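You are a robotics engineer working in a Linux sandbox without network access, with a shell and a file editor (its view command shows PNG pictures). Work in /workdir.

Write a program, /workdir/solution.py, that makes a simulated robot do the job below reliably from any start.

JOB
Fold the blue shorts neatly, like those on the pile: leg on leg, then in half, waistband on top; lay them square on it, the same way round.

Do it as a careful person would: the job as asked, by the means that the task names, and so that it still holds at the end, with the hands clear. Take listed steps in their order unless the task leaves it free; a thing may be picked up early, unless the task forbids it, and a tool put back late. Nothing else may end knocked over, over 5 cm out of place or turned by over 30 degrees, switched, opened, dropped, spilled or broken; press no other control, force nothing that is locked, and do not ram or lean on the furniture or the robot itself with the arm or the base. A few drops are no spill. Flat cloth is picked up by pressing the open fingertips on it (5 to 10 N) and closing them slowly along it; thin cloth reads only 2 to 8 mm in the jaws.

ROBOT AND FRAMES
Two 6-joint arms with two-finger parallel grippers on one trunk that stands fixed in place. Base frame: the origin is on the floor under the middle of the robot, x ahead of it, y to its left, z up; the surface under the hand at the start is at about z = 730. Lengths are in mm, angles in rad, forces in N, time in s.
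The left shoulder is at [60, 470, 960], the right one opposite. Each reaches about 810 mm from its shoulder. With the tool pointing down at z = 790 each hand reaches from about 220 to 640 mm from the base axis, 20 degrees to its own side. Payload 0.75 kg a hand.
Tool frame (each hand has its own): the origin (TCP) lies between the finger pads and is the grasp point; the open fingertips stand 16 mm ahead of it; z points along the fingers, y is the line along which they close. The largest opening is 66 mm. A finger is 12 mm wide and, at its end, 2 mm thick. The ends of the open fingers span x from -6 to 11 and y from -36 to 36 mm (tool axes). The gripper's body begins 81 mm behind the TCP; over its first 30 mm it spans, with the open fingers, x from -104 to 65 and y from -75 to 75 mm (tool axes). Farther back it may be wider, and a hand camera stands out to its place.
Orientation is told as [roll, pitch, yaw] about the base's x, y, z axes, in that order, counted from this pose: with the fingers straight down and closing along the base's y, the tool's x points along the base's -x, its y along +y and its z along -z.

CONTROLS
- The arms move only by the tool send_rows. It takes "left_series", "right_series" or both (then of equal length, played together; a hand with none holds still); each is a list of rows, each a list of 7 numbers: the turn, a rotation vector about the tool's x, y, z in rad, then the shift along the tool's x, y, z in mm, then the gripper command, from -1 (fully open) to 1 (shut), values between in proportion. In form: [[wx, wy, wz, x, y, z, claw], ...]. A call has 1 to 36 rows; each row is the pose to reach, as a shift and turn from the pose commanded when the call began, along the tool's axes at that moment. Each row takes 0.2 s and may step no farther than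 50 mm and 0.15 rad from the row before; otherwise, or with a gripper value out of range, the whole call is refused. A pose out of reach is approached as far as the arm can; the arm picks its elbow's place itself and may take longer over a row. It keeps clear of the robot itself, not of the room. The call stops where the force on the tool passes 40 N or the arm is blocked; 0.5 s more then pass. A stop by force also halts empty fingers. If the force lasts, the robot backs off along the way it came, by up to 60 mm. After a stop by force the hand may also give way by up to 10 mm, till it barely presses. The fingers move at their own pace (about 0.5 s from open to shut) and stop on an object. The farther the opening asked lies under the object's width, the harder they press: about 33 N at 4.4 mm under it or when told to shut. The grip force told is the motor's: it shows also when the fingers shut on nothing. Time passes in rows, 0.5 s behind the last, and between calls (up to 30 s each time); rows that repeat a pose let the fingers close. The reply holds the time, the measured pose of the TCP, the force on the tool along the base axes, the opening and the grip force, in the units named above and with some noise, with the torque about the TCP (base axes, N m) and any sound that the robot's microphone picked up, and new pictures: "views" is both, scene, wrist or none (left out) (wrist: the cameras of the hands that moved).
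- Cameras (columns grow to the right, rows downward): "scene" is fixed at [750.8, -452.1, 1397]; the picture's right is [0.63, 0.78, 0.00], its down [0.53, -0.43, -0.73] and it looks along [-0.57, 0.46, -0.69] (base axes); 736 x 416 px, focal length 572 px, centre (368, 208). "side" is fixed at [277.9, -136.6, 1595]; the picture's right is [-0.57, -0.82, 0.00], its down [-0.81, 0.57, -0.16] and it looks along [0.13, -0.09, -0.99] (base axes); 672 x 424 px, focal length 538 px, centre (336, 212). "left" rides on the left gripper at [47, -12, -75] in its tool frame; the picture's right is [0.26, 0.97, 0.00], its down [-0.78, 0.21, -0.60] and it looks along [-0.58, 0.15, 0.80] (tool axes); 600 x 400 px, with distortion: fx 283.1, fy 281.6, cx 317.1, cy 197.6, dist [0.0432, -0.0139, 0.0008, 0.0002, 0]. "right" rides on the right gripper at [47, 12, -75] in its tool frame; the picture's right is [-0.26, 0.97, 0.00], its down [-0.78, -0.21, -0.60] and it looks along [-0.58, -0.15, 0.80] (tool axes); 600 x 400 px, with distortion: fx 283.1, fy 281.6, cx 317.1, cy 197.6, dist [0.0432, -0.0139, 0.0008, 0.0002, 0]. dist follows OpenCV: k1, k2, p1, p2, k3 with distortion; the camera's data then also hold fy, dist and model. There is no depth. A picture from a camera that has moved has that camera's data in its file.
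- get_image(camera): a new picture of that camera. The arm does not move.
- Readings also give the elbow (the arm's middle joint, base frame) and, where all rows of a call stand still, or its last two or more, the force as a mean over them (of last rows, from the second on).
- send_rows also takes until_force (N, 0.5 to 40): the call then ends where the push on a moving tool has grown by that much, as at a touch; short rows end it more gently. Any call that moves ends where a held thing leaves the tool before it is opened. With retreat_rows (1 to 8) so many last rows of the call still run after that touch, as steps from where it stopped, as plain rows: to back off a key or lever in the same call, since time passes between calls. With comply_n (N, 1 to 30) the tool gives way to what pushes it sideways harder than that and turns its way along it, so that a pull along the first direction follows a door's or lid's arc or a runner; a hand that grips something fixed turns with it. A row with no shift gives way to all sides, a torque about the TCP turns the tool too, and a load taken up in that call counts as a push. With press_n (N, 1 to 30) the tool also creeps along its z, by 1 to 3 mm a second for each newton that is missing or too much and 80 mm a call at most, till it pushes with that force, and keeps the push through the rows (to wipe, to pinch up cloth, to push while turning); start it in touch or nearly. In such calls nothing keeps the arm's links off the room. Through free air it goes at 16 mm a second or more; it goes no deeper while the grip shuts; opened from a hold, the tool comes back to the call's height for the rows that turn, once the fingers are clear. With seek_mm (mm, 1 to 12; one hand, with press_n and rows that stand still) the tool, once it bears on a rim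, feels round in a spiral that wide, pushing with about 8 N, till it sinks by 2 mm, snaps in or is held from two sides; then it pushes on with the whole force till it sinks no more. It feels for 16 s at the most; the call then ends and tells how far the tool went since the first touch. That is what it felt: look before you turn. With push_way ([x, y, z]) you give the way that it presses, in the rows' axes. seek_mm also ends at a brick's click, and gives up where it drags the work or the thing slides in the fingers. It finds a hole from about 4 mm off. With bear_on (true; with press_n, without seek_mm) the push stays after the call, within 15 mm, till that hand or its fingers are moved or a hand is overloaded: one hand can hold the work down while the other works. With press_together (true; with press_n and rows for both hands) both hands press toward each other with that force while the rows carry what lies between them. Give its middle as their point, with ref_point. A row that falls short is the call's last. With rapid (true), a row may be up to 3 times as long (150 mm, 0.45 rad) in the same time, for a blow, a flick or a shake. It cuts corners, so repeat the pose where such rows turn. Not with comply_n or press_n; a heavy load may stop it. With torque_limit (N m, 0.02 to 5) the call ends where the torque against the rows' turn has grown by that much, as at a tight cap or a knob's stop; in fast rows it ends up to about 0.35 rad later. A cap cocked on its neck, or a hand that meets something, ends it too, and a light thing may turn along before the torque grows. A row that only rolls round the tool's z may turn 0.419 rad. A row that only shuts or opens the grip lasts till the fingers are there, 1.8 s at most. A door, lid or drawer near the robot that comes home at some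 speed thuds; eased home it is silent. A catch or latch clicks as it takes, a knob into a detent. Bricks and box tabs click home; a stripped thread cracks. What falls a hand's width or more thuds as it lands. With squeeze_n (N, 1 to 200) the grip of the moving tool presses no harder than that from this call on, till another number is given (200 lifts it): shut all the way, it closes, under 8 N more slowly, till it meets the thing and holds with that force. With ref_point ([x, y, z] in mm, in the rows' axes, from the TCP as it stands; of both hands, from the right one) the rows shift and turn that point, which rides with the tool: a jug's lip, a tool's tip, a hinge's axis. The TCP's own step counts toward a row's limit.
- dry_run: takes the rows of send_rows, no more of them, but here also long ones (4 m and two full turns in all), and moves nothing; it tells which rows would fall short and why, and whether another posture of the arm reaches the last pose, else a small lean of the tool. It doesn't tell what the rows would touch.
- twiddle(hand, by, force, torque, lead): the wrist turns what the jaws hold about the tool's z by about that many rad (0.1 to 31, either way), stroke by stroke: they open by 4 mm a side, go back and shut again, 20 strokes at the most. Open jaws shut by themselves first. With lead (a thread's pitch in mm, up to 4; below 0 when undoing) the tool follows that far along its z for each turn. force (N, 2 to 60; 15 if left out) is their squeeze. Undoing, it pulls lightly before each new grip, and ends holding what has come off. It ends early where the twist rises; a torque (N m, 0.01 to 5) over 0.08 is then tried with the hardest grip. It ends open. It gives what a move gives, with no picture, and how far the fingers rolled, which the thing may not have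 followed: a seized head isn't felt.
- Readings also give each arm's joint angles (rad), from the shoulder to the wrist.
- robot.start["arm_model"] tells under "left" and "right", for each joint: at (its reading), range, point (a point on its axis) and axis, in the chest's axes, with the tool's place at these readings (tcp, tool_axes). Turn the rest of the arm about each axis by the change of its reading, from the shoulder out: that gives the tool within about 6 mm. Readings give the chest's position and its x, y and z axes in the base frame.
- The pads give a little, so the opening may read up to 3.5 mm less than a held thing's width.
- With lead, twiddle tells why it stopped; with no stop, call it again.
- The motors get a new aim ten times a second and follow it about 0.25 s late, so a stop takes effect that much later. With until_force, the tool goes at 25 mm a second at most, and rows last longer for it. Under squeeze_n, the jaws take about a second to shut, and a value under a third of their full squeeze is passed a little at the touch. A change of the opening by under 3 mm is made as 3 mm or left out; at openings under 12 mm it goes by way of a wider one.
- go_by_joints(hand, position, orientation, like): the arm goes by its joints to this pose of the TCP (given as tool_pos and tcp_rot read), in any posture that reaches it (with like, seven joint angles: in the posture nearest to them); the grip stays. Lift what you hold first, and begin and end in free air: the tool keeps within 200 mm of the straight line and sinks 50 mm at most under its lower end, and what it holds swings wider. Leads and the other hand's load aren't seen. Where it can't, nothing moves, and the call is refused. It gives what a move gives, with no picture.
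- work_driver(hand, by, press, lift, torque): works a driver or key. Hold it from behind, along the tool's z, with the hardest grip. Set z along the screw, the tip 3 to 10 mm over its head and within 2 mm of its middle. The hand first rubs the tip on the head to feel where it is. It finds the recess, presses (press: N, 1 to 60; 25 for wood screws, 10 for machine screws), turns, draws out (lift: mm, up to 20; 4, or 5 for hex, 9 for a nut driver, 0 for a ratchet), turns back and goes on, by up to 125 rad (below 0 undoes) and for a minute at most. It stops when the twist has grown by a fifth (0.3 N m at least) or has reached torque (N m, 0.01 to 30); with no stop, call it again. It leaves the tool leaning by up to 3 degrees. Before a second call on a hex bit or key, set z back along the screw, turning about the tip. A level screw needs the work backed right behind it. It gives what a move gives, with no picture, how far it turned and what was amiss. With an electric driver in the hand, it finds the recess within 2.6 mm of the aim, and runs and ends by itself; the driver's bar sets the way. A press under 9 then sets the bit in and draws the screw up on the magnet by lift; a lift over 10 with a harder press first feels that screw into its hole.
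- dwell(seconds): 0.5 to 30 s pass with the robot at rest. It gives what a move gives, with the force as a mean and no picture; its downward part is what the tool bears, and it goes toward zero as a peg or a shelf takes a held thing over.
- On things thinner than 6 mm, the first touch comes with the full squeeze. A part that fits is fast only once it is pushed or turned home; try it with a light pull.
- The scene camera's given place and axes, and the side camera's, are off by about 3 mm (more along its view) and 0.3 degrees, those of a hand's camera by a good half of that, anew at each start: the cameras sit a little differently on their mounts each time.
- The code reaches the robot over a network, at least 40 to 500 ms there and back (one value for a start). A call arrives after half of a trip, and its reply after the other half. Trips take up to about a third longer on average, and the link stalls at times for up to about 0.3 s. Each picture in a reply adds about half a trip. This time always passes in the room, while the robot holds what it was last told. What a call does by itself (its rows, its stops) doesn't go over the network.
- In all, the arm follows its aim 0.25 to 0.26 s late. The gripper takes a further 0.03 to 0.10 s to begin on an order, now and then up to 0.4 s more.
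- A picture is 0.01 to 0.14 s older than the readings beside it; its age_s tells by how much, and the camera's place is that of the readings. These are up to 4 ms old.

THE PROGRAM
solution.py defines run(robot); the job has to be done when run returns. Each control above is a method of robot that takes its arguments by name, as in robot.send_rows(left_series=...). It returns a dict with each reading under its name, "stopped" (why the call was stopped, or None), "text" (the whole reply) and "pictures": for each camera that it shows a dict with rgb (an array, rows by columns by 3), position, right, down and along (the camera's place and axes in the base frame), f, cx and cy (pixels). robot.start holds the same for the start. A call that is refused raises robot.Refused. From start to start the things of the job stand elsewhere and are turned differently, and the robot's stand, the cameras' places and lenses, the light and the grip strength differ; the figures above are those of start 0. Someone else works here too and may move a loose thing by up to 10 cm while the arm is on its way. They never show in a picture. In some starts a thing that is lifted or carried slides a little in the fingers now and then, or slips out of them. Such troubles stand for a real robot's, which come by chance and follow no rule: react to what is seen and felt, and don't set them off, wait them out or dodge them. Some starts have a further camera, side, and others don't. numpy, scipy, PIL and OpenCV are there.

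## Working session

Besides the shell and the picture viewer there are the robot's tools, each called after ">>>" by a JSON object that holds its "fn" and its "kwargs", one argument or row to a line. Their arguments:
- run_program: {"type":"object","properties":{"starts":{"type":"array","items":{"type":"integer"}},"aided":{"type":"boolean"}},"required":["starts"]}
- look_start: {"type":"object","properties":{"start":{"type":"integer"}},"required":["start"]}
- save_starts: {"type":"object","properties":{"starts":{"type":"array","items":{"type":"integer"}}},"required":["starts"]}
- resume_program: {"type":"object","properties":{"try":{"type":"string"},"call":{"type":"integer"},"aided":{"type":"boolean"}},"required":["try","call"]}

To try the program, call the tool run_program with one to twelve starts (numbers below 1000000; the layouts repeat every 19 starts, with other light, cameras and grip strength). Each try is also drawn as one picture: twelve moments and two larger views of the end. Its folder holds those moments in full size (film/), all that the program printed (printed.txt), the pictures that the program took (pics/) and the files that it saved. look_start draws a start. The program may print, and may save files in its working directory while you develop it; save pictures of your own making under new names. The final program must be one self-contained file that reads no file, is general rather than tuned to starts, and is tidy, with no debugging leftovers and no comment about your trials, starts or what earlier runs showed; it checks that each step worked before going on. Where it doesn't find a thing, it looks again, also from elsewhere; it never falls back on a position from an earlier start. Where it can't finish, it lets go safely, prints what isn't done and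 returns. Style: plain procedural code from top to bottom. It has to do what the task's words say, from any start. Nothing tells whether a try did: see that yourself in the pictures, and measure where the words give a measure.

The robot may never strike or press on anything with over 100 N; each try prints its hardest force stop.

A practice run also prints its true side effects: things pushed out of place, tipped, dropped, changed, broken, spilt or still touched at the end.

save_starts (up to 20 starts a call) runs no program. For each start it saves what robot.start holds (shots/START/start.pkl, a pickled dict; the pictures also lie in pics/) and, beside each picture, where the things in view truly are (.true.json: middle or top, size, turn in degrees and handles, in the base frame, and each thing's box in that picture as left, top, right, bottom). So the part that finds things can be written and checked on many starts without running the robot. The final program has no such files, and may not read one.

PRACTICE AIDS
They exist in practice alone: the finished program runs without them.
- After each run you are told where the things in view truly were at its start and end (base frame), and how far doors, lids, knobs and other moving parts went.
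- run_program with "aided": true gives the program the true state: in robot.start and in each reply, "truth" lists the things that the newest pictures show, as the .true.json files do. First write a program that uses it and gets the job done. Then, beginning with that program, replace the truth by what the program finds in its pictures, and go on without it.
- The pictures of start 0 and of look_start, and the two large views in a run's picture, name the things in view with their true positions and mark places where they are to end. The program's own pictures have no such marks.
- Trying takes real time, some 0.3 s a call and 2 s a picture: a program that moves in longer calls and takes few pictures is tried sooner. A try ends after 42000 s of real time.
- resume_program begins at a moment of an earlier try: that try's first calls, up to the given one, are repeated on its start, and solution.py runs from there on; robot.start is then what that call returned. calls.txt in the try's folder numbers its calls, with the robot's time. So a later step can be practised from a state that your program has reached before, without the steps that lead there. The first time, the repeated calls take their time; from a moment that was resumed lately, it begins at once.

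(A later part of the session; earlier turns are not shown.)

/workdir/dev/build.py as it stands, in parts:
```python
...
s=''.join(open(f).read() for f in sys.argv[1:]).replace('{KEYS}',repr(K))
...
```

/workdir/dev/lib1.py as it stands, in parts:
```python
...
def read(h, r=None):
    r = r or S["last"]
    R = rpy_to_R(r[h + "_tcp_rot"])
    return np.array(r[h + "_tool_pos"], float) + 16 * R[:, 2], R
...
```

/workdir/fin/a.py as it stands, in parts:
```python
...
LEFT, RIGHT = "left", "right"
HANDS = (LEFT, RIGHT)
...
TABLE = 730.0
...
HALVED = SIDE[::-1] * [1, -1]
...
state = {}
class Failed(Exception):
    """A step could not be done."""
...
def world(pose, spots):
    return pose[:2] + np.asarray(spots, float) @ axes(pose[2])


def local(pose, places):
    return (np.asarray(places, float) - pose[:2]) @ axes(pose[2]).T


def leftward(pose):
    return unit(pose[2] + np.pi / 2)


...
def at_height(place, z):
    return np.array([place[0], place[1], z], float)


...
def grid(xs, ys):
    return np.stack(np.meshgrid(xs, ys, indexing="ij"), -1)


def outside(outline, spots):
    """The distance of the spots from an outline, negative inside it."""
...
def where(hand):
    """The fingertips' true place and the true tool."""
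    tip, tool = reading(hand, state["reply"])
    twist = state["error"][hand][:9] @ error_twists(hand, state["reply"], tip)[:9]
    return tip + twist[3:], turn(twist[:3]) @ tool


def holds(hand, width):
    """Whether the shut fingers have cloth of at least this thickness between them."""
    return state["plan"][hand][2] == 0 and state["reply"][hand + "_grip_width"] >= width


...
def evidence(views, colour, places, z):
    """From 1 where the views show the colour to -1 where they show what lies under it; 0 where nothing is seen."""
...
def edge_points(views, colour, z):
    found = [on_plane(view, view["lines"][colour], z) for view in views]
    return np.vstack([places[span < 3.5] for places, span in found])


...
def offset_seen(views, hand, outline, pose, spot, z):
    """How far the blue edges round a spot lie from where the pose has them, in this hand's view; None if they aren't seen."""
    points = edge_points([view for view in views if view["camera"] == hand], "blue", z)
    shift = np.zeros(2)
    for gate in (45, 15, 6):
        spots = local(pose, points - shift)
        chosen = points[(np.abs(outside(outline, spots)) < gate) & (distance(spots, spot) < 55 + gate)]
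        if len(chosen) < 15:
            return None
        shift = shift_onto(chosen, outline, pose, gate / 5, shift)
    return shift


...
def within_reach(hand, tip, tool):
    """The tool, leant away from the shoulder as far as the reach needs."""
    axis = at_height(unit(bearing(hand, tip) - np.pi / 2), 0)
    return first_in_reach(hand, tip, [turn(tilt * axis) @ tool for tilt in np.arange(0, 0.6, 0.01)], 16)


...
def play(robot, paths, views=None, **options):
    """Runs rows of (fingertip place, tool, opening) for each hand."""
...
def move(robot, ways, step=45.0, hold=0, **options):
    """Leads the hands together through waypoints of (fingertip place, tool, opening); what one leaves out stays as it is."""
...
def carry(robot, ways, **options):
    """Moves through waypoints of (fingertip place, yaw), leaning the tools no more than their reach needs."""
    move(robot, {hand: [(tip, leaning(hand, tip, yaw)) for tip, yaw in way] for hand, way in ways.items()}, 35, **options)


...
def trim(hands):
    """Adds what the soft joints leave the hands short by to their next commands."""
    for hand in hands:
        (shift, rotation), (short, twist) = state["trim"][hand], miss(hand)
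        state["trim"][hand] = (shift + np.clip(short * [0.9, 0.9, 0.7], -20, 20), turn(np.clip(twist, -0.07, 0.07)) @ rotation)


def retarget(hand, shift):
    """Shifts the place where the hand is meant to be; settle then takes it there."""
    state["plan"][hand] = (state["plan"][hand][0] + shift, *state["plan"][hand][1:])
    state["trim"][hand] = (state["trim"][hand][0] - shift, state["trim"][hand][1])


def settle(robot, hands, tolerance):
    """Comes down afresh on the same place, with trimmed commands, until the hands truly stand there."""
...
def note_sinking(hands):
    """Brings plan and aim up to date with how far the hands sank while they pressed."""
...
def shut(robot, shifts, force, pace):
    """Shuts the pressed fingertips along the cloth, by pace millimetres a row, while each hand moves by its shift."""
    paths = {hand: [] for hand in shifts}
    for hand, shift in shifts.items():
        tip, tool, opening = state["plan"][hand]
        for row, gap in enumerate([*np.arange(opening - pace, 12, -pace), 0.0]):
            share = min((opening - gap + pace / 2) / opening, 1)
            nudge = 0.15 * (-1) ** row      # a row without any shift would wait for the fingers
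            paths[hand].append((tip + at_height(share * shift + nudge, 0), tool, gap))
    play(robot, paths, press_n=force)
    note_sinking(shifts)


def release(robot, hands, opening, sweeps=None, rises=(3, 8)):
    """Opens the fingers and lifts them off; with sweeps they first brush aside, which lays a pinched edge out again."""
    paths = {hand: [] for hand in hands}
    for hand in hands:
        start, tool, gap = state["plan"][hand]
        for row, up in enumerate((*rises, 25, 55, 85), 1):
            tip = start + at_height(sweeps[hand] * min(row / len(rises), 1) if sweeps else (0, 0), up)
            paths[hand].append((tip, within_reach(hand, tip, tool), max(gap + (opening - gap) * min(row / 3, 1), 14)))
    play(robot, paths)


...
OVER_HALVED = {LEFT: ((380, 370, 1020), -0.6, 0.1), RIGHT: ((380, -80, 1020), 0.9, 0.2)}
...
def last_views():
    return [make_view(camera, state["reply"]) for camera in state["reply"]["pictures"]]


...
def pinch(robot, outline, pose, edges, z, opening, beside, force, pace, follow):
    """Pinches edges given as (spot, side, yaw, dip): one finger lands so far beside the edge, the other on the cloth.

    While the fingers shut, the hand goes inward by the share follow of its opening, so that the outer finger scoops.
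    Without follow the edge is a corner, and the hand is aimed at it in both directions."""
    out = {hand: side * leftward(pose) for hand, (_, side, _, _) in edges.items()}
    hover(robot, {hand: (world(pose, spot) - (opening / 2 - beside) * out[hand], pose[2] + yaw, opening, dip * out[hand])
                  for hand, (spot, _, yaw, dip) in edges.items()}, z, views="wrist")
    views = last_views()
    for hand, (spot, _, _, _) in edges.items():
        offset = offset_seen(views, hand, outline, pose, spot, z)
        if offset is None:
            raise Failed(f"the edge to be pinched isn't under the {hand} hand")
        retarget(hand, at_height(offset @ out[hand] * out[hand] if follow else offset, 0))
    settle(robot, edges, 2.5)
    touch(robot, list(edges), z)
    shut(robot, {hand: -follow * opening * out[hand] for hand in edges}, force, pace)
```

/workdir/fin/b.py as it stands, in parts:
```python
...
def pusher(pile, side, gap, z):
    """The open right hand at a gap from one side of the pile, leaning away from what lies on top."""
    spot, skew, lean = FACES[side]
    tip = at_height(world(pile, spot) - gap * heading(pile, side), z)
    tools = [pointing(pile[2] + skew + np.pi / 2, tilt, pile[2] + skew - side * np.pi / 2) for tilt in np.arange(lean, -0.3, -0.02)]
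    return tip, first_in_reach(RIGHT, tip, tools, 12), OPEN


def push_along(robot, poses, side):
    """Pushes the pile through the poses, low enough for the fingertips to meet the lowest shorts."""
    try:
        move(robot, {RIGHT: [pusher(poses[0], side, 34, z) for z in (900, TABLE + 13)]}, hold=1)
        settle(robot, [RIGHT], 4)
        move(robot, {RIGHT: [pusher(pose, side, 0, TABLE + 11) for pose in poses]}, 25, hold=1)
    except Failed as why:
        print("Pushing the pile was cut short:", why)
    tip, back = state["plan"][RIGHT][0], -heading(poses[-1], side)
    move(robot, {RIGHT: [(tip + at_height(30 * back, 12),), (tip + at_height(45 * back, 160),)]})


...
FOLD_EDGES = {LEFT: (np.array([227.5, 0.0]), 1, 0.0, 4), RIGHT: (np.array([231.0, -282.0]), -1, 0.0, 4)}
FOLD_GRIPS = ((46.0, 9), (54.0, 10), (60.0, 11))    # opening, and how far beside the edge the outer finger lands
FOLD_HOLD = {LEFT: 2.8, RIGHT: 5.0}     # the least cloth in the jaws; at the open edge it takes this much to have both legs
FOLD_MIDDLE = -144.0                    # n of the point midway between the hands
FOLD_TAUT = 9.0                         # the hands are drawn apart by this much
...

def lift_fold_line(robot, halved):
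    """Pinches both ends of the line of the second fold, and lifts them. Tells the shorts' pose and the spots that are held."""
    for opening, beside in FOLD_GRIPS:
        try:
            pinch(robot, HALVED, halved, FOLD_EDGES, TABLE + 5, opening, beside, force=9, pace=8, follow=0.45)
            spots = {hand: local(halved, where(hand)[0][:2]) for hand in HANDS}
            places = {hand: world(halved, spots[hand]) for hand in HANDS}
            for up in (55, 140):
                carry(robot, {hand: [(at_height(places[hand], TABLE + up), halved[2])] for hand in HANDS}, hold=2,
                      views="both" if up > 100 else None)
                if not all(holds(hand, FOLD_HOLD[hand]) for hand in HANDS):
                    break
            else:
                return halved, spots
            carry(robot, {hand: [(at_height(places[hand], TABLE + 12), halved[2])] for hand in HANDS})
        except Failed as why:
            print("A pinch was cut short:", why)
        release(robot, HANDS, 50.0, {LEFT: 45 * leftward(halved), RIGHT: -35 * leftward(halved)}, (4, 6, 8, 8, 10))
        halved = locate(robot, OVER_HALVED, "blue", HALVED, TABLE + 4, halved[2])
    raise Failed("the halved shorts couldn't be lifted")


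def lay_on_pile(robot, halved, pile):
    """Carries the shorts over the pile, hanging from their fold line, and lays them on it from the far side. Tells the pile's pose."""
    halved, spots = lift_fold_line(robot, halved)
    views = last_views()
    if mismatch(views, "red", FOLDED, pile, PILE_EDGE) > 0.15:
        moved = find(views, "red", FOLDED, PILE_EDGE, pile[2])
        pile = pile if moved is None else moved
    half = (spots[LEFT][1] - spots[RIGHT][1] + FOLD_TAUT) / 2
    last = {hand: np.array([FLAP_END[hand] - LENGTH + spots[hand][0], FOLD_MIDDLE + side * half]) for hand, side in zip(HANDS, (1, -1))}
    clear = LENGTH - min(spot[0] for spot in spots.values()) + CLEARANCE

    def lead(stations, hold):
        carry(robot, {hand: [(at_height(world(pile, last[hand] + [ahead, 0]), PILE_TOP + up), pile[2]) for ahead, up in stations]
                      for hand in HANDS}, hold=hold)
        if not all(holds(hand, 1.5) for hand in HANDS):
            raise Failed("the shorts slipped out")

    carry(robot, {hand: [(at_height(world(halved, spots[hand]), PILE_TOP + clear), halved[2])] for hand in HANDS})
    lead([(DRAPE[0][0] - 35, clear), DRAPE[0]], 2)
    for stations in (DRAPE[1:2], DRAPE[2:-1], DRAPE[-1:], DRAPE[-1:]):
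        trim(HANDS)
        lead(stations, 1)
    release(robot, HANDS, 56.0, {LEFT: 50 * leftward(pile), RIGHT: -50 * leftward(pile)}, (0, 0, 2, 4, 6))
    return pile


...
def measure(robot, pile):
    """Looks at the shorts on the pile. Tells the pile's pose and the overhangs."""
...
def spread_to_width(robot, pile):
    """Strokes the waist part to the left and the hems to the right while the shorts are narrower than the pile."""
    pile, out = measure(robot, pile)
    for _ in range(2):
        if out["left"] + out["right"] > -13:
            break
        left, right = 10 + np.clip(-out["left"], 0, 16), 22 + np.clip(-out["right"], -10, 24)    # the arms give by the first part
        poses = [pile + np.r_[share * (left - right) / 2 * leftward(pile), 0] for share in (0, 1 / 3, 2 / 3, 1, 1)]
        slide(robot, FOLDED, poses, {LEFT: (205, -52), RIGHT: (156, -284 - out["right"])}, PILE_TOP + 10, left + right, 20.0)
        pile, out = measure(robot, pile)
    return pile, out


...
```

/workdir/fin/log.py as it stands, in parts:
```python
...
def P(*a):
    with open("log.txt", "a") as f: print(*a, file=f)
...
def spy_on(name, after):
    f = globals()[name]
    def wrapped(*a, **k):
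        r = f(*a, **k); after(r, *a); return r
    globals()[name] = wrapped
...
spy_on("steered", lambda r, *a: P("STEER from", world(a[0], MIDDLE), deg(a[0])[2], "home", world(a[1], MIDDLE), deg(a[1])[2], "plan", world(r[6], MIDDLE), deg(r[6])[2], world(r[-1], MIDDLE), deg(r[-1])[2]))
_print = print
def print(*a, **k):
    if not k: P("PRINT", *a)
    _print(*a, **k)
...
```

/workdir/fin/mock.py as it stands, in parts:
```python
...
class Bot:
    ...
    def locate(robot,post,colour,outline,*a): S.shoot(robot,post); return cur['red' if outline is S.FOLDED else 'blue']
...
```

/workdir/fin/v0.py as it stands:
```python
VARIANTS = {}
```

View /workdir/pics/t.png

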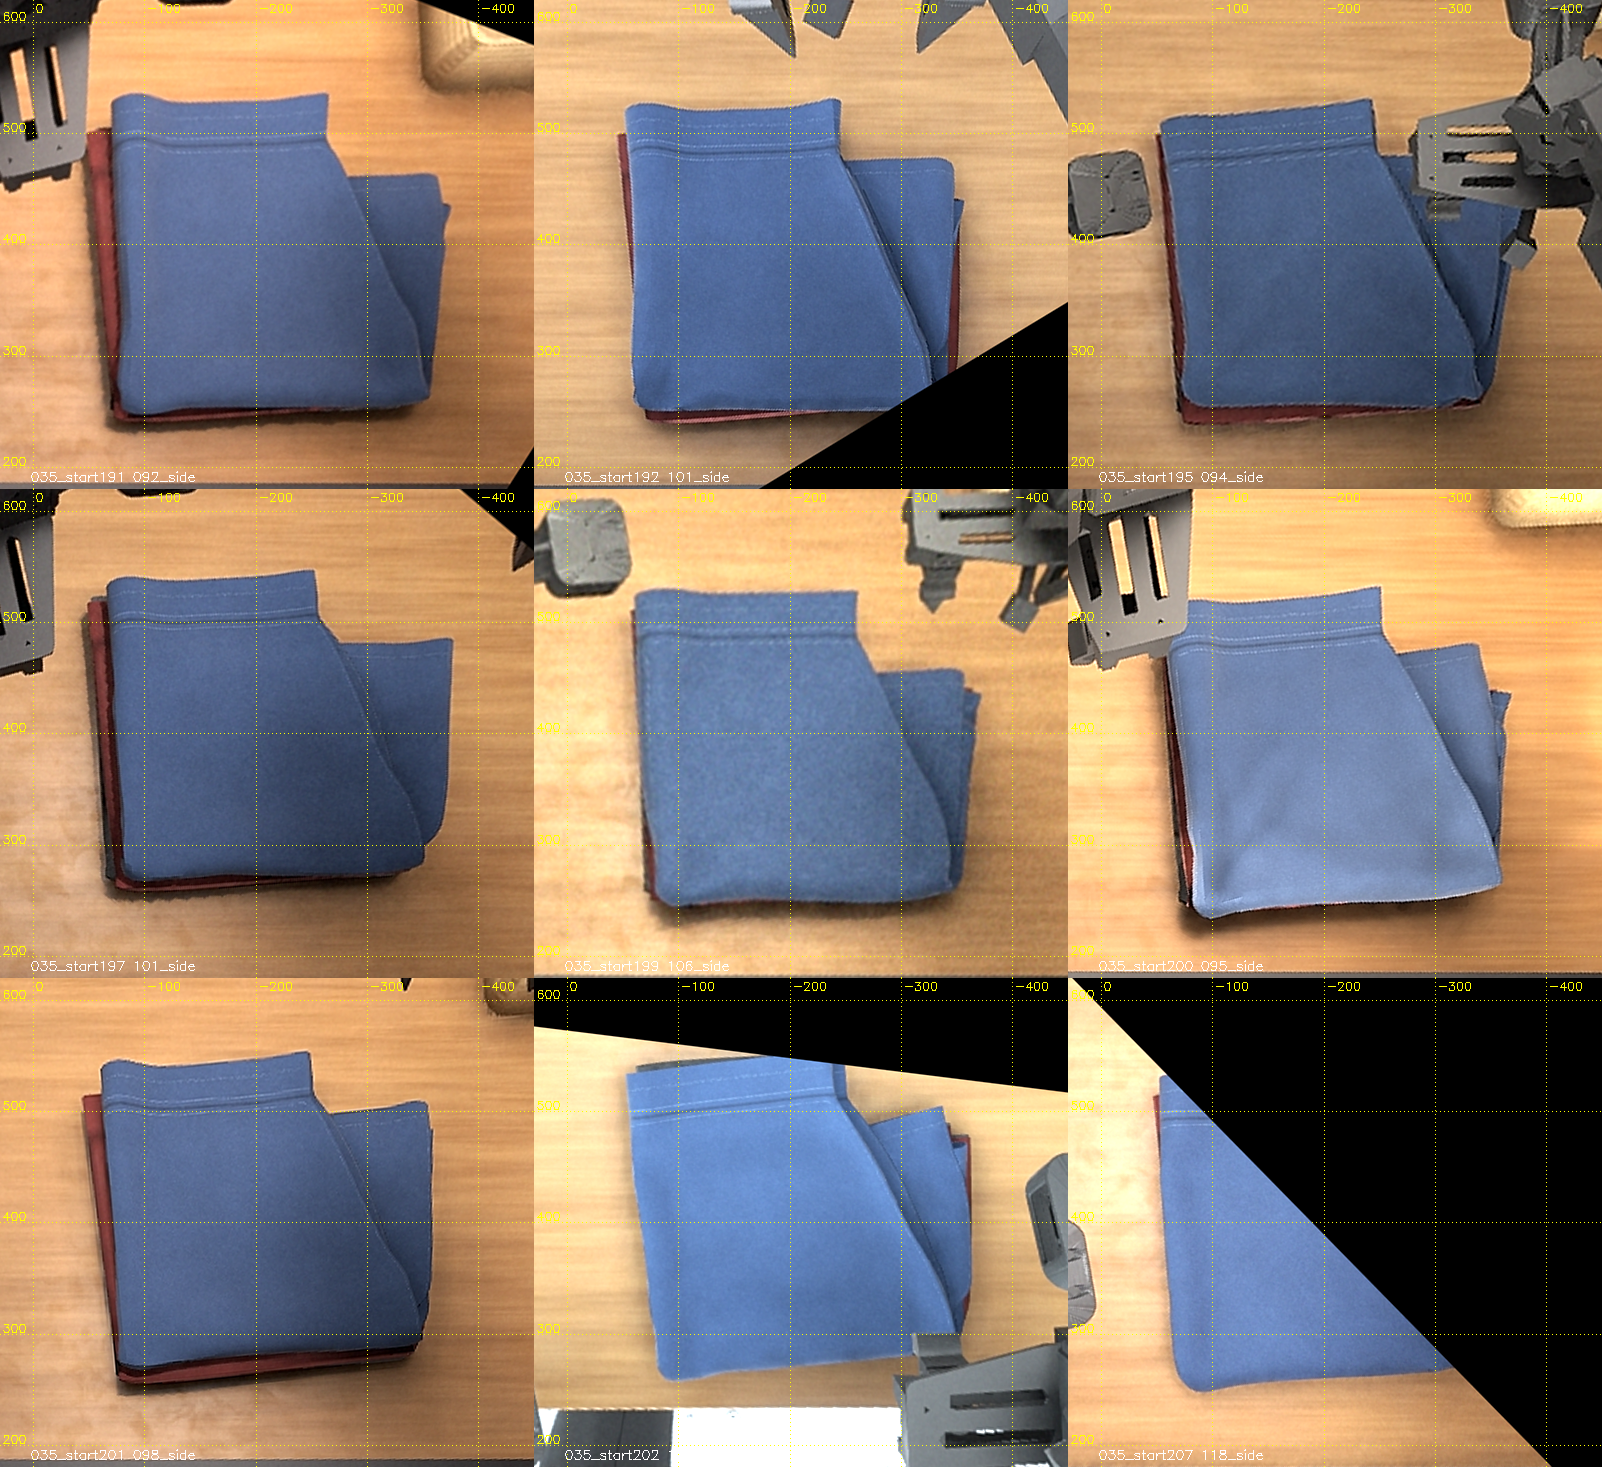

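```bash
cd /workdir; for d in runs/03[1-4]_*; do echo == $d; grep -v "^KEEP" $d/log.txt | cut -c1-220 | head -60; done; cat dev/t_box.py; ls fin; grep -c spread_to_width runs/035_*/log.txt
```

```text
== runs/031_start193
VARIANT {'src': '030_start193', 'stage': 'measured', 'code': 'x1.py', 'GO': [14, 22], 'SL': [205, -55], 'SR': [168, -266]}
[1] hover<slide<<module> t=164.2 real=1435 | l [455 -97 791] d=[-4  1 -4] tilt=35 roll=0.3 Fz=1.3 w=20.2/0 | r [ 445 -322  799] d=[-2  2  4] tilt=0 roll=0.5 Fz=2.8 w=20.2/0
      T blue shorts [[466, -353, 764], [491, -344, 765], [551, -257, 765], [547, -262, 781]] neck [548 -70 780] top 796.0
      T folded red  [408.0, -222.0, 754.0] 5.0
      T folded grey [401.0, -229.0, 738.0] 2.0
mismatch blue 0.002 slide
[2] settle<slide<<module> t=166.1 real=1469 | l [ 456 -100  794] d=[-3 -2 -1] tilt=35 roll=0.3 Fz=1.1 w=20.2/0
      T blue shorts [[466, -353, 764], [491, -344, 765], [551, -257, 765], [547, -261, 781]] neck [548 -70 779] top 796.0
[3] touch<slide<<module> t=168.0 real=1519 | l [ 461 -105  772] d=[ 2 -7  7] tilt=36 roll=0.3 Fz=6.3 w=20.0/0 | r [ 446 -323  769] d=[-2  2 -9] tilt=1 roll=0.5 Fz=2.9 w=20.2/0
      T blue shorts [[465, -354, 764], [491, -344, 766], [551, -258, 763], [549, -264, 777]] neck [547 -71 780] top 795.0
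[4] touch<slide<<module> t=169.2 real=1568 | r [ 446 -322  766] d=[ -1   2 -12] tilt=0 roll=0.5 Fz=6.6 w=20.2/0
      T blue shorts [[466, -354, 763], [490, -344, 764], [551, -258, 763], [549, -264, 776]] neck [547 -71 780] top 795.0
[5] slide<<module> t=170.7 real=1639 | l [460 -97 772] d=[ -1 -12   5] tilt=33 roll=-0.1 Fz=5.7 w=20.2/0 | r [ 446 -333  765] d=[ -1  14 -13] tilt=1 roll=1.1 Fz=10.4 w=20.2/0
      T blue shorts [[467, -355, 763], [492, -348, 765], [551, -257, 766], [548, -258, 782]] neck [547 -67 778] top 797.0
[6] release<slide<<module> t=172.4 real=1699 | l [457 -86 812] d=[ -3  -2 -28] tilt=29 roll=-0.0 Fz=-3.6 w=20.2/0 | r [ 436 -346  830] d=[-11   0 -15] tilt=3 roll=0.9 Fz=-3.7 w=20.2/0
      T blue shorts [[465, -355, 764], [491, -345, 771], [551, -255, 766], [550, -250, 781]] neck [547 -63 773] top 797.0
[7] shoot<look<<module> t=174.8 real=1713 | l [ 409   49 1034] d=[ -1  -9 -11] tilt=10 roll=4.3 Fz=-5.1 w=65.4/0 | r [ 296 -267 1071] d=[-5  3 -9] tilt=17 roll=-9.8 Fz=-3.3 w=65.9/0
[8] shoot<look<<module> t=176.6 real=1719 | r [ 412 -271 1081] d=[-9 -1  1] tilt=2 roll=-0.0 Fz=-3.4 w=65.9/0
BENEATH [-0.3  0.8  0. ]
OVER [('near', 7), ('near', 5), ('far', 10), ('far', -3), ('left', 3), ('left', -2), ('right', -15), ('right', -14)]
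SEEN PACKET [259.3 -71.3   4.4] corners [[183.0, -299.0], [210.0, -291.0], [277.0, -206.0], [276.0, -200.0]]
NECK [[287. -14.]]
== runs/032_start193
VARIANT {'src': '030_start193', 'stage': 'measured', 'code': 'x1.py', 'GO': [28, 44], 'SL': [205, -55], 'SR': [168, -264]}
[1] hover<slide<<module> t=164.2 real=41 | l [454 -94 791] d=[-3  2 -4] tilt=34 roll=0.4 Fz=1.3 w=20.2/0 | r [ 446 -320  799] d=[-2  2  4] tilt=1 roll=0.5 Fz=2.8 w=20.2/0
      T blue shorts [[466, -353, 764], [491, -344, 765], [551, -257, 765], [547, -262, 781]] neck [548 -70 780] top 796.0
      T folded red  [408.0, -222.0, 754.0] 5.0
      T folded grey [401.0, -229.0, 738.0] 2.0
mismatch blue 0.011 slide
[2] settle<slide<<module> t=166.0 real=110 | l [454 -97 794] d=[-4 -1 -1] tilt=34 roll=0.1 Fz=1.0 w=20.2/0
      T blue shorts [[466, -353, 764], [491, -344, 765], [551, -257, 765], [547, -261, 781]] neck [548 -70 779] top 796.0
[3] touch<slide<<module> t=167.8 real=180 | l [ 458 -103  772] d=[ 1 -7  7] tilt=35 roll=-0.0 Fz=7.5 w=20.0/0 | r [ 446 -320  770] d=[-1  2 -8] tilt=1 roll=0.4 Fz=3.2 w=20.2/0
      T blue shorts [[466, -353, 764], [491, -344, 766], [551, -257, 764], [549, -264, 777]] neck [546 -71 781] top 795.0
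[4] touch<slide<<module> t=169.1 real=238 | r [ 446 -320  766] d=[ -2   2 -12] tilt=1 roll=0.5 Fz=6.6 w=20.2/0
      T blue shorts [[466, -354, 763], [491, -344, 767], [551, -257, 764], [549, -264, 777]] neck [546 -71 781] top 795.0
[5] slide<<module> t=171.1 real=280 | l [457 -81 770] d=[ -3 -14   2] tilt=28 roll=-0.7 Fz=4.8 w=20.2/1 | r [ 445 -350  764] d=[ -2  17 -14] tilt=1 roll=1.2 Fz=9.2 w=19.8/5
      T blue shorts [[466, -357, 763], [489, -352, 768], [552, -247, 766], [550, -245, 782]] neck [546 -58 775] top 802.0
[6] release<slide<<module> t=172.7 real=326 | l [455 -70 815] d=[ -4  -3 -26] tilt=25 roll=-0.4 Fz=-3.8 w=20.2/0 | r [ 435 -365  830] d=[-11   2 -14] tilt=3 roll=1.0 Fz=-3.9 w=18.2/0
      T blue shorts [[464, -359, 763], [487, -357, 763], [553, -244, 766], [554, -238, 781]] neck [545 -54 770] top 801.0
[7] shoot<look<<module> t=175.1 real=341 | l [ 408   48 1036] d=[ -2 -10  -9] tilt=11 roll=4.2 Fz=-5.7 w=65.9/0 | r [ 295 -266 1071] d=[-5  3 -9] tilt=17 roll=-9.9 Fz=-3.3 w=65.9/0
[8] shoot<look<<module> t=176.9 real=347 | r [ 412 -271 1081] d=[-9 -2  1] tilt=1 roll=-0.1 Fz=-3.9 w=65.9/0
BENEATH [-2.4 -0.4  0. ]
OVER [('near', 4), ('near', -2), ('far', 9), ('far', 3), ('left', 5), ('left', 6), ('right', -5), ('right', -4)]
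SEEN PACKET [257.2 -72.5   4.4] corners [[184.0, -302.0], [207.0, -301.0], [282.0, -194.0], [283.0, -188.0]]
NECK [[288.  -4.]]
== runs/033_start193
VARIANT {'src': '030_start193', 'stage': 'measured', 'code': 'x1.py', 'GO': [40, 40], 'SL': [150, -55], 'SR': [180, -262]}
[1] hover<slide<<module> t=164.0 real=23 | l [ 410 -114  791] d=[-3  2 -4] tilt=31 roll=0.2 Fz=1.3 w=20.2/0 | r [ 457 -316  799] d=[-3  3  4] tilt=1 roll=0.5 Fz=2.8 w=20.2/0
      T blue shorts [[466, -353, 764], [491, -344, 765], [551, -257, 765], [547, -262, 781]] neck [548 -70 780] top 796.0
      T folded red  [408.0, -222.0, 754.0] 5.0
      T folded grey [401.0, -229.0, 738.0] 2.0
mismatch blue 0.02 slide
[2] settle<slide<<module> t=165.8 real=49 | l [ 411 -117  793] d=[-2 -1 -2] tilt=32 roll=0.2 Fz=0.9 w=20.2/0 | r [ 460 -319  796] d=[1 0 1] tilt=0 roll=0.3 Fz=3.9 w=20.2/0
[3] touch<slide<<module> t=167.7 real=100 | l [ 414 -123  774] d=[ 1 -7  7] tilt=33 roll=0.0 Fz=8.8 w=20.2/0 | r [ 460 -319  767] d=[  1   0 -11] tilt=0 roll=0.2 Fz=4.3 w=20.2/0
      T blue shorts [[466, -354, 763], [491, -344, 765], [551, -258, 763], [549, -264, 777]] neck [548 -71 780] top 795.0
[4] touch<slide<<module> t=168.9 real=144 | r [ 460 -320  765] d=[  1   0 -13] tilt=0 roll=0.2 Fz=7.1 w=20.2/0
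      T blue shorts [[466, -354, 763], [491, -344, 764], [551, -258, 763], [549, -264, 777]] neck [548 -71 780] top 795.0
[5] slide<<module> t=170.9 real=230 | l [403 -88 770] d=[ -2 -12   0] tilt=21 roll=-0.6 Fz=5.8 w=20.2/0 | r [ 469 -347  764] d=[  2  12 -14] tilt=1 roll=0.9 Fz=11.5 w=21.4/4
      T blue shorts [[466, -355, 763], [493, -348, 762], [548, -233, 768], [544, -226, 782]] neck [538 -43 775] top 805.0
[6] release<slide<<module> t=172.5 real=290 | l [399 -76 818] d=[ -5   0 -25] tilt=17 roll=-0.6 Fz=-3.7 w=20.2/0 | r [ 460 -359  828] d=[ -8  -1 -16] tilt=2 roll=0.8 Fz=-3.7 w=20.3/0
      T blue shorts [[464, -355, 764], [493, -347, 767], [548, -232, 767], [546, -222, 782]] neck [538 -41 771] top 802.0
[7] shoot<look<<module> t=175.0 real=302 | l [ 407   47 1031] d=[ -3 -11 -14] tilt=10 roll=4.3 Fz=-5.0 w=65.9/0 | r [ 300 -269 1071] d=[ 0  0 -9] tilt=17 roll=-10.3 Fz=-3.3 w=65.6/0
[8] shoot<look<<module> t=176.7 real=308 | r [ 413 -270 1080] d=[-7 -1  0] tilt=1 roll=-0.3 Fz=-3.5 w=65.6/0
BENEATH [-6.1  1.6  0. ]
OVER [('near', 3), ('near', -9), ('far', 3), ('far', -4), ('left', 10), ('left', 17), ('right', -15), ('right', -13)]
SEEN PACKET [253.5 -70.4   4.4] corners [[188.0, -300.0], [218.0, -294.0], [281.0, -184.0], [280.0, -173.0]]
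NECK [[286.   8.]]
== runs/034_start193
VARIANT {'src': '030_start193', 'stage': 'measured', 'code': 'x1.py', 'GO': [28, 44], 'SL': [215, -34], 'SR': [158, -266]}
[1] hover<slide<<module> t=164.2 real=19 | l [468 -83 791] d=[-5  1 -4] tilt=34 roll=0.5 Fz=1.2 w=20.2/0 | r [ 435 -323  799] d=[-2  3  4] tilt=1 roll=0.4 Fz=2.8 w=20.2/0
      T blue shorts [[466, -353, 764], [491, -344, 765], [551, -257, 765], [547, -262, 781]] neck [548 -70 780] top 796.0
      T folded red  [408.0, -222.0, 754.0] 5.0
      T folded grey [401.0, -229.0, 738.0] 2.0
mismatch blue 0.042 slide
[2] settle<slide<<module> t=166.0 real=44 | l [470 -85 793] d=[-3 -1 -2] tilt=34 roll=-0.0 Fz=1.2 w=20.2/0
      T blue shorts [[466, -353, 764], [491, -344, 765], [551, -257, 765], [548, -261, 781]] neck [548 -70 779] top 796.0
[3] touch<slide<<module> t=167.9 real=73 | l [474 -91 771] d=[ 1 -6  5] tilt=35 roll=-0.1 Fz=6.8 w=20.0/0 | r [ 436 -323  770] d=[-1  2 -8] tilt=1 roll=0.5 Fz=3.0 w=20.2/0
      T blue shorts [[466, -353, 764], [491, -344, 765], [551, -257, 764], [548, -263, 778]] neck [545 -70 781] top 795.0
[4] touch<slide<<module> t=169.1 real=95 | r [ 436 -323  766] d=[ -1   3 -12] tilt=1 roll=0.5 Fz=5.7 w=20.2/0
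      T blue shorts [[466, -355, 764], [491, -344, 767], [551, -257, 764], [548, -263, 778]] neck [545 -70 781] top 795.0
[5] slide<<module> t=171.1 real=133 | l [477 -69 768] d=[ -2 -12   0] tilt=29 roll=-0.9 Fz=4.8 w=20.3/1 | r [ 433 -357  764] d=[  0  12 -14] tilt=1 roll=0.9 Fz=8.5 w=20.2/4
      T blue shorts [[465, -356, 763], [484, -366, 769], [551, -257, 765], [547, -251, 786]] neck [548 -64 773] top 800.0
[6] release<slide<<module> t=172.7 real=197 | l [476 -59 812] d=[ -3  -3 -25] tilt=26 roll=-0.7 Fz=-3.0 w=20.2/0 | r [ 421 -368  831] d=[-11   1 -13] tilt=3 roll=0.8 Fz=-4.5 w=19.2/0
      T blue shorts [[465, -356, 763], [481, -372, 767], [551, -257, 765], [548, -253, 784]] neck [548 -64 773] top 798.0
[7] shoot<look<<module> t=175.1 real=210 | l [ 410   48 1034] d=[  0 -10 -11] tilt=11 roll=3.9 Fz=-5.1 w=65.9/0 | r [ 295 -268 1074] d=[-5  2 -6] tilt=17 roll=-9.9 Fz=-3.4 w=65.8/0
[8] shoot<look<<module> t=176.9 real=217 | r [ 411 -271 1081] d=[-9 -1  1] tilt=1 roll=0.0 Fz=-3.4 w=65.8/0
BENEATH [ 0.3 -0.2  0. ]
OVER [('near', 6), ('near', 5), ('far', 8), ('far', -5), ('left', 2), ('left', -2), ('right', 1), ('right', 3)]
SEEN PACKET [259.9 -72.3   4.4] corners [[183.0, -299.0], [198.0, -316.0], [276.0, -206.0], [273.0, -202.0]]
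NECK [[288. -14.]]
import sys; sys.path.insert(0,'/workdir/dev'); import replay as R, numpy as np, glob, os
for r in sys.argv[1:]:
  for d in sorted(glob.glob(f'/workdir/runs/{r}_start*')):
    run=os.path.basename(d); T={}
    for n,stage,p,x in R.replies(run):
        if stage in('laid','measured'):
            for t in x.get('truth') or []: T[t['name']]=t
    if 'folded red shorts' not in T: print(run,'-'); continue
    red,b=T['folded red shorts'],T['blue shorts']; a=np.radians(red['yaw']+90); A=np.array([[np.cos(a),np.sin(a)],[-np.sin(a),np.cos(a)]])
    L=lambda p:((np.array(p)[...,:2]-red['centre'][:2])@A.T)
    C,O,N=L(b['corners']),L(b['own_corners']),L(b['neck']); P=np.vstack([C,O,N])
    lo,hi=P.min(0),P.max(0)
    print(run.ljust(13),'size',(hi-lo).round(),'over near %3.0f far %3.0f left %3.0f right %3.0f'%(-139-lo[0],hi[0]-139,hi[1]-158.5,-158.5-lo[1]),'nearL',C[3].round(),'nearR',C[0].round(),'neck',N.round(),'hem',O[:2].round().tolist(),'waist',O[2:].round().tolist(),'top',b['top_z'],'mid',L(b['centre']).round())
a.py
a_025.py
a_027.py
b.py
b_025.py
b_027.py
log.py
mock.py
queue.json
res.py
v0.py
v1.py
x1.py
runs/035_start190/log.txt:0
runs/035_start191/log.txt:0
runs/035_start192/log.txt:0
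runs/035_start195/log.txt:0
runs/035_start197/log.txt:0
runs/035_start199/log.txt:0
runs/035_start200/log.txt:0
runs/035_start201/log.txt:0
runs/035_start202/log.txt:12
runs/035_start203/log.txt:0
runs/035_start206/log.txt:0
runs/035_start207/log.txt:12
```

```bash
cd /workdir; cp fin/a.py fin/a_035.py; cp fin/b.py fin/b_035.py; python - <<'EOF'
import re
a=open('fin/a.py').read(); b=open('fin/b.py').read()
def sub(s,old,new):
    assert s.count(old)==1,(s.count(old),old); return s.replace(old,new)
a=sub(a,'''    points = edge_points([view for view in views if view["camera"] == hand], "blue", z)
    shift = np.zeros(2)
''','''    views = [view for view in views if view["camera"] == hand]
    points, shift = edge_points(views, "blue", z), np.zeros(2)
    spots = local(pose, points)
    outward = np.column_stack([outside(outline, spots + step) - outside(outline, spots) for step in np.eye(2)])
    if len(points):     # a finger that mirrors the table has blue beyond it; a true edge has not
        points = points[evidence(views, "blue", world(pose, spots + 4 * outward)[None], z)[0] < 0.5]
''')
a=sub(a,'''    play(robot, paths, press_n=force)
    note_sinking(shifts)
''','''    try:
        play(robot, paths, press_n=force)
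        note_sinking(shifts)
    except Failed as why:
        print("The fingers may not have shut well:", why)
''')
a=sub(a,'''    paths = {hand: [] for hand in hands}
    for hand in hands:
        start, tool, gap = state["plan"][hand]
        for row, up in enumerate((*rises, 25, 55, 85), 1):
            tip = start + at_height(sweeps[hand] * min(row / len(rises), 1) if sweeps else (0, 0), up)
            paths[hand].append((tip, within_reach(hand, tip, tool), max(gap + (opening - gap) * min(row / 3, 1), 14)))
    play(robot, paths)
''','''    ways = {hand: [] for hand in hands}
    for hand in hands:
        start, tool, gap = state["plan"][hand]
        for row, up in enumerate((*rises, 25, 55, 85), 1):
            tip = start + at_height(sweeps[hand] * min(row / len(rises), 1) if sweeps else (0, 0), up)
            ways[hand].append((tip, within_reach(hand, tip, tool), max(gap + (opening - gap) * min(row / 3, 1), 14)))
    move(robot, ways)
''')
b=sub(b,'''        move(robot, {RIGHT: [pusher(poses[0], side, 34, z) for z in (900, TABLE + 13)]}, hold=1)
        settle(robot, [RIGHT], 4)
        move(robot, {RIGHT: [pusher(pose, side, 0, TABLE + 11) for pose in poses]}, 25, hold=1)
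''','''        move(robot, {RIGHT: [pusher(poses[0], side, 34, z) for z in (900, TABLE + 12)]}, hold=1)
        settle(robot, [RIGHT], 5)
        for part in np.array_split(poses, 3):
            move(robot, {RIGHT: [pusher(pose, side, 0, TABLE + 6) for pose in part]}, 25)
            trim([RIGHT])
''')
old=b[b.index('def lift_fold_line'):b.index('def lay_on_pile')]
new='''def has_both_legs(robot, halved, spot):
    """Draws the open edge, held at the spot, up and inward, and looks whether a leg has stayed on the table."""
    carry(robot, {RIGHT: [(at_height(world(halved, spot + [0, 40]), TABLE + 85), halved[2])]}, hold=2, views="wrist")
    left_behind = evidence(last_views(), "blue", world(halved, spot + grid(np.arange(-50.0, -10, 4), np.arange(-16.0, 4, 4))), TABLE + 3)
    return holds(RIGHT, FOLD_HOLD) and left_behind.mean() < 0


def lift_fold_line(robot, halved):
    """Pinches both ends of the line of the second fold, and lifts them. Tells the shorts' pose and the spots that are held."""
    for opening, beside in FOLD_GRIPS:
        try:
            pinch(robot, HALVED, halved, FOLD_EDGES, TABLE + 5, opening, beside, force=9, pace=8, follow=0.45)
        except Failed as why:
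            print("A pinch was cut short:", why)
            release(robot, HANDS, opening)
        else:
            spots = {hand: local(halved, where(hand)[0][:2]) for hand in HANDS}
            places = {hand: world(halved, spots[hand]) for hand in HANDS}
            if holds(LEFT, FOLD_HOLD) and has_both_legs(robot, halved, spots[RIGHT]):
                carry(robot, {hand: [(at_height(places[hand], TABLE + 140), halved[2])] for hand in HANDS}, hold=2, views="both")
                if all(holds(hand, FOLD_HOLD) for hand in HANDS):
                    return halved, spots
            carry(robot, {hand: [(at_height(places[hand], TABLE + 12), halved[2])] for hand in HANDS})
            release(robot, HANDS, 50.0, {LEFT: 45 * leftward(halved), RIGHT: -30 * leftward(halved)}, (4, 6, 8, 8, 10))
        halved = locate(robot, OVER_HALVED, "blue", HALVED, TABLE + 4, halved[2])
    raise Failed("the halved shorts couldn't be lifted")


'''
b=sub(b,old,new)
b=sub(b,'FOLD_HOLD = {LEFT: 2.8, RIGHT: 5.0}     # the least cloth in the jaws; at the open edge it takes this much to have both legs\n','FOLD_HOLD = 3.1                         # the least that two layers of cloth read in the jaws\n')
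b=sub(b,'{LEFT: (205, -52), RIGHT: (156, -284 - out["right"])}','{LEFT: (238, -50), RIGHT: (156, -284 - out["right"])}')
open('fin/a.py','w').write(a); open('fin/b.py','w').write(b)
EOF
cat fin/res.py fin/x1.py; cat fin/mock.py | head -80; python dev/build.py fin/a.py fin/b.py fin/log.py fin/v0.py; python dev/t_off.py 035_start206:62 035_start206:67 035_start190:68 035_start199:60 035_start203:61 030_start204:63 035_start202:62 035_start191:60 027_start2:62; grep -h "TIPS" runs/0[23]*/log.txt | sed 's/.*} //' | tr '\n' ' '
```

```text
# ======== resume wrapper ========
import json, fcntl, os
whole_run = run
def run(robot):
    if robot.start["t"] < 5: return whole_run(robot)
    with open("/workdir/fin/queue.json", "r+") as f:
        fcntl.flock(f, fcntl.LOCK_EX); q = json.load(f); v = q.pop(0); f.seek(0); f.truncate(); json.dump(q, f)
    P("VARIANT", v); src = "/workdir/runs/" + v.pop("src"); code = v.pop("code"); stage = v.pop("stage"); globals().update(v)
    st, k, n, t, r = pickle.load(open(f"{src}/{stage}.pkl", "rb")); state.update(st); state["reply"] = robot.start
    env = dict(globals()); env.update(pickle.load(open(src + "/fetched.pkl", "rb"))[1]); env.update(k); env["robot"] = Spy(robot)
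    try:
        exec(open("/workdir/fin/" + code).read(), env)
    except Failed as why:
        print("FAILED", why)
shift = np.r_[(GO[0] - GO[1]) / 2 * leftward(pile), 0]
slide(robot, FOLDED, [pile + shift * s for s in (0, 1 / 3, 2 / 3, 1, 1)], {LEFT: np.array(SL), RIGHT: np.array(SR)}, PILE_TOP + 10, GO[0] + GO[1], 20.0)
DBG["stage"] = "laid"
views = look(robot, *round_pile(pile)); pile = pile_beneath(views, pile); check_square(views, pile)
# kinematic stand-in: checks row limits, reach and exceptions only
import sys, pickle, numpy as np, importlib.util, os, json
os.chdir('/tmp')
from scipy.spatial.transform import Rotation as R
VERBOSE=os.environ.get('V')
np.seterr(all='ignore')
class Bot:
    class Refused(Exception): pass
    def __init__(s,k):
        s.start=pickle.load(open(f'/workdir/shots/{k}/start.pkl','rb')); s.r=dict(s.start); s.t=0; s.seen=set(); s.n=0
        s.p={h:(np.array(s.start[h+'_tool_pos']),R.from_euler('xyz',s.start[h+'_tcp_rot']).as_matrix()@S.FINGERS_DOWN) for h in S.HANDS}
    def get_image(s,camera): return {}
    def send_rows(s,views=None,**k):
        r=dict(s.r); s.n+=1; r.pop('pictures',None); f=sys._getframe(1); names=[]
        while f and f.f_code.co_name!='run': names.append(f.f_code.co_name); f=f.f_back
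        tag='<'.join(n for n in names if n not in('call','play','move','carry','wrapped','go_to'))
        for h in S.HANDS:
            rows=k.get(h+'_series')
            if not rows: continue
            assert len(rows)<=36; p,Q=s.p[h]; prev=np.zeros(7); worst=(99,None)
            for w in np.array(rows):
                assert np.linalg.norm(w[3:6]-prev[3:6])<=50,(h,w,prev,tag); assert (R.from_rotvec(w[:3])*R.from_rotvec(prev[:3]).inv()).magnitude()<=.15,(h,w,prev,tag); prev=w
                p2,Q2=p+Q@w[3:6],Q@R.from_rotvec(w[:3]).as_matrix(); tip=p2+16*Q2[:,2]; m=S.spare_reach(h,tip,Q2)
                yaw=(np.arctan2(-Q2[1,0],-Q2[0,0])-S.bearing(h,tip)+np.pi)%(2*np.pi)-np.pi
                if abs(yaw)>2.85: m=-99
                if m<worst[0]: worst=(m,tip.round(),round(yaw,2),round(np.degrees(np.arccos(min(-Q2[2,2],1)))))
            if worst[0]<(15 if 'press_n' in k else 6): print('  reach',h,round(worst[0]),*worst[1:],tag)
            s.p[h]=(p2,Q2); r[h+'_tool_pos']=p2.tolist(); r[h+'_tcp_rot']=R.from_matrix(Q2@S.FINGERS_DOWN).as_euler('xyz').tolist(); r[h+'_grip_width']=max(6,33*(1-w[6])); r[h+'_force']=[0,0,9]; n=len(rows)
        tips=[s.p[h][0] for h in S.HANDS]
        if np.linalg.norm(tips[0]-tips[1])<180: print('  close',tips[0].round(),tips[1].round(),tag)
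        s.t+=0.2*n+0.9; r['t']=s.t; s.r=r; return r
PILES={0:(492,-614,4),1:(361,-463,-3),2:(383,-641,0),3:(404,-567,-1),4:(373,-480,2),5:(383,-555,-1),6:(362,-573,0),7:(412,-569,-10),8:(382,-509,4),9:(406,-462,3),12:(453,-583,-1),13:(397,-630,-9),14:(451,-621,-8),15:(398,-656,-1),16:(431,-660,3),18:(396,-591,-10)}
PILES.update({10:(400,-520,0),11:(400,-560,0),17:(420,-600,0)})
def fake(S,k):
    T=[t for t in json.load(open(f'/workdir/shots/{k}/pics/000_side.true.json'))['things'] if t['name']=='blue shorts'][0]; c=np.array(T['own_corners'])[:,:2]
    x,y,a=PILES[k]; cur={'blue':np.r_[(c[0]+c[1])/2,np.arctan2(*(c[0]-c[1])[::-1])-np.pi/2],'red':S.placed((139,-158.5),(x,y),np.radians(a))}; home=cur['red']
    def survey(robot): S.state['cast']={c:(0,0) for c in S.state['cameras']}; [S.shoot(robot,*q) for q in (S.ROUND,S.HIGH_ROUND)]; return cur['blue'],cur['red']
    def shoot(robot,*posts):
        for p in posts: S.go_to(robot,p,hold=2)
    S.shoot=shoot; S.survey=survey; S.look=lambda robot,*p:S.shoot(robot,*p) or []
    slide=S.slide
    def slide2(robot,o,poses,*a): slide(robot,o,poses,*a); cur['blue']=poses[-1]+1e-3
    S.slide=slide2; push=S.push_along
    def push2(robot,poses,side):
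        push(robot,poses,side); cur['red']=poses[-1]+np.random.randn(3)*[3,2,0.02]
        VERBOSE and print('push',side,[round(p[2]*57.3) for p in poses],poses[-1][:2].round(),(S.world(poses[-1],S.MIDDLE)-S.world(home,S.MIDDLE)).round(),round(home[2]*57.3))
    S.push_along=push2
    def locate(robot,post,colour,outline,*a): S.shoot(robot,post); return cur['red' if outline is S.FOLDED else 'blue']
    S.locate=locate; S.mismatch=lambda *a:0; S.offset_seen=lambda *a:np.zeros(2); S.overhangs=lambda *a:dict(near=0,far=0,left=-8,right=-15)
    def far_half(v,g): cur['blue']=g; return g
    S.last_views=lambda:[]; S.pile_beneath=lambda v,p:p; S.far_half=far_half
for k in map(int,sys.argv[1:]):
    open('log.txt','w'); sp=importlib.util.spec_from_file_location('s','/workdir/solution.py'); S=importlib.util.module_from_spec(sp); sp.loader.exec_module(S)
    fake(S,k); b=Bot(k); S.run(b); print(k,'ok',round(b.t),b.n)
035_start206 185 185 132 [-22.1   8.6] cam [ 140.8 -273.9] 802.3110240029722
035_start206 277 226 202 [-0.2 -0.7] cam [ 137.6 -267.5] 794.2696990396817
035_start190 229 191 172 [-5.2  8.6] cam [ 135.  -252.7] 798.0447419666137
035_start199 248 157 147 [-0.7 18. ] cam [ 135.1 -267.5] 809.601736850346
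035_start203 261 198 184 [-7.8  5.2] cam [ 141.7 -268.9] 817.339869402343
030_start204 289 238 195 [-2.  10.2] cam [ 137.3 -266.2] 811.2044961501163
035_start202 299 299 280 [-4.4  8.4] cam [ 145.6 -270.8] 804.8251049753438
035_start191 310 293 259 [1.1 5.8] cam [ 137.4 -264.9] 787.302434086848
027_start2 386 361 317 [-5.4 -0.2] cam [ 148.9 -273.3] 803.5460041452028
[7.3, 6.8] [4.8, 6.8] [3.6, 9.1] [7.6, 8.6] [7.6, 6.2] [4.0, 2.4] [3.6, 6.5] [3.6, 8.4] [6.7, 6.3] [7.0, 6.8] [8.5, 8.1] [4.4, 8.9] [7.7, 6.7] [4.0, 7.4] [4.6, 8.7] [5.9, 6.9] [6.9, 6.4] [8.0, 7.8] [8.3, 8.2] [4.4, 8.6] [4.7, 6.6] [8.7, 6.8] [4.3, 7.0] [3.8, 6.5] [6.7, 8.2] [4.8, 7.8] [6.2, 7.6] [6.5, 7.0] [4.4, 6.7] [8.2, 6.6] [5.2, 6.3] [7.8, 8.1] [4.8, 8.6] [4.2, 9.0] 
```

```bash
cd /workdir; python - <<'EOF'
a=open('fin/a.py').read()
def sub(s,old,new):
    assert s.count(old)==1,(s.count(old),old); return s.replace(old,new)
a=sub(a,'''        retarget(hand, at_height(offset @ out[hand] * out[hand] if follow else offset, 0))
''','''        if follow:
            offset = -outside(outline, local(pose, [world(pose, spot) - offset]))[0] * out[hand]
        retarget(hand, at_height(offset, 0))
''')
open('fin/a.py','w').write(a)
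l=open('fin/log.py').read()
l=sub(l,'_print = print\n','''spy_on("evidence", lambda r, *a: P("LEFTBEHIND", round(float(r.mean()), 2), r.round().astype(int).T.tolist()) if sys._getframe(2).f_code.co_name == "has_both_legs" else None)
_print = print
''')
open('fin/log.py','w').write(l)
m=open('fin/mock.py').read()
m=m.replace("S.last_views=lambda:[];","S.last_views=lambda:[]; S.evidence=lambda *a:-np.ones((2,2));")
open('fin/mock.py','w').write(m)
EOF
cat > fin/x2.py <<'EOF'
pile = lay_on_pile(robot, halved, pile)
pile, out = measure(robot, pile)
EOF
echo '[{"src":"035_start206","stage":"fetched","code":"x2.py","FOLD_GRIPS":[[46.0,-16],[54.0,10],[60.0,11]]}]' > fin/queue.json
python dev/build.py fin/a.py fin/b.py fin/log.py fin/v0.py; python fin/mock.py 0 1 2 7 13 16 2>&1 | tail -30; python dev/build.py fin/a.py fin/b.py fin/log.py fin/v0.py fin/res.py; sed -n 58,64p runs/035_start206/calls.txt | cut -c1-150; sed -n 76,80p runs/035_start207/calls.txt | cut -c1-150; grep KEEP runs/035_start207/log.txt
```

```text
0 ok 228 88
1 ok 223 88
2 ok 225 88
7 ok 226 88
13 ok 226 88
16 ok 227 88
58 126.6 s send_rows
59 130.0 s send_rows
60 130.2 s get_image
61 130.4 s get_image
62 133.9 s send_rows
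63 136.4 s send_rows
64 138.8 s send_rows
76 167.0 s send_rows
77 167.3 s get_image
78 167.6 s get_image
79 170.6 s send_rows
80 172.5 s send_rows
KEEP surveyed after call 6
KEEP turned after call 22
KEEP halved after call 35
KEEP back after call 44
KEEP fetched after call 60
KEEP held after call 67
KEEP laid after call 74
KEEP measured after call 78
KEEP measured after call 88
KEEP measured after call 98
```

>>> {"fn": "resume_program", "kwargs": {
  "try": "035_start206",
  "call": 61,
  "aided": true
}}

```text
start 206: the program ran to its end; ended at 186 s after 32 calls; force stops 0; side effects: wash pile was pushed out of place; picture: runs/036_start206/film.png
truly, at the start (base frame, mm): blue shorts middle [428.0, -110.0, 733.0], its own corners (two of the hem, then the upper outer ends) [[190.0, 207.0, 736.0], [190.0, -427.0, 736.0], [670.0, -308.0, 737.0], [669.0, 85.0, 740.0]], the middle of its top edge [670.0, -110.0, 732.0], 100% lying open; folded red shorts middle [431.0, -660.0, 754.0], turned -87.0 degrees; folded grey shorts middle [423.0, -661.0, 738.0], turned -90.0 degrees
truly, at the end (base frame, mm): blue shorts middle [475.0, 136.0, 737.0], its own corners (two of the hem, then the upper outer ends) [[320.0, -53.0, 755.0], [264.0, -52.0, 733.0], [704.0, 101.0, 734.0], [700.0, 104.0, 756.0]], the middle of its top edge [685.0, 291.0, 738.0], 47% lying open; short hedge middle [407.0, 440.0, 746.0], turned -93.0 degrees; short hedge middle [355.0, 445.0, 746.0], turned -92.0 degrees; folded red shorts middle [405.0, -224.0, 754.0], turned -85.0 degrees; short hedge middle [459.0, 450.0, 746.0], turned -88.0 degrees; folded grey shorts middle [398.0, -231.0, 738.0], turned -86.0 degrees; short hedge middle [511.0, 442.0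, 746.0], turned -88.0 degrees; short hedge middle [563.0, 452.0, 746.0], turned -91.0 degrees; short hedge middle [615.0, 445.0, 746.0], turned -88.0 degrees; maze board middle [475.0, 685.0, 745.0], turned -90.0 degrees
The fingers may not have shut well: a move ended early (out of reach)
FAILED the halved shorts couldn't be lifted
```

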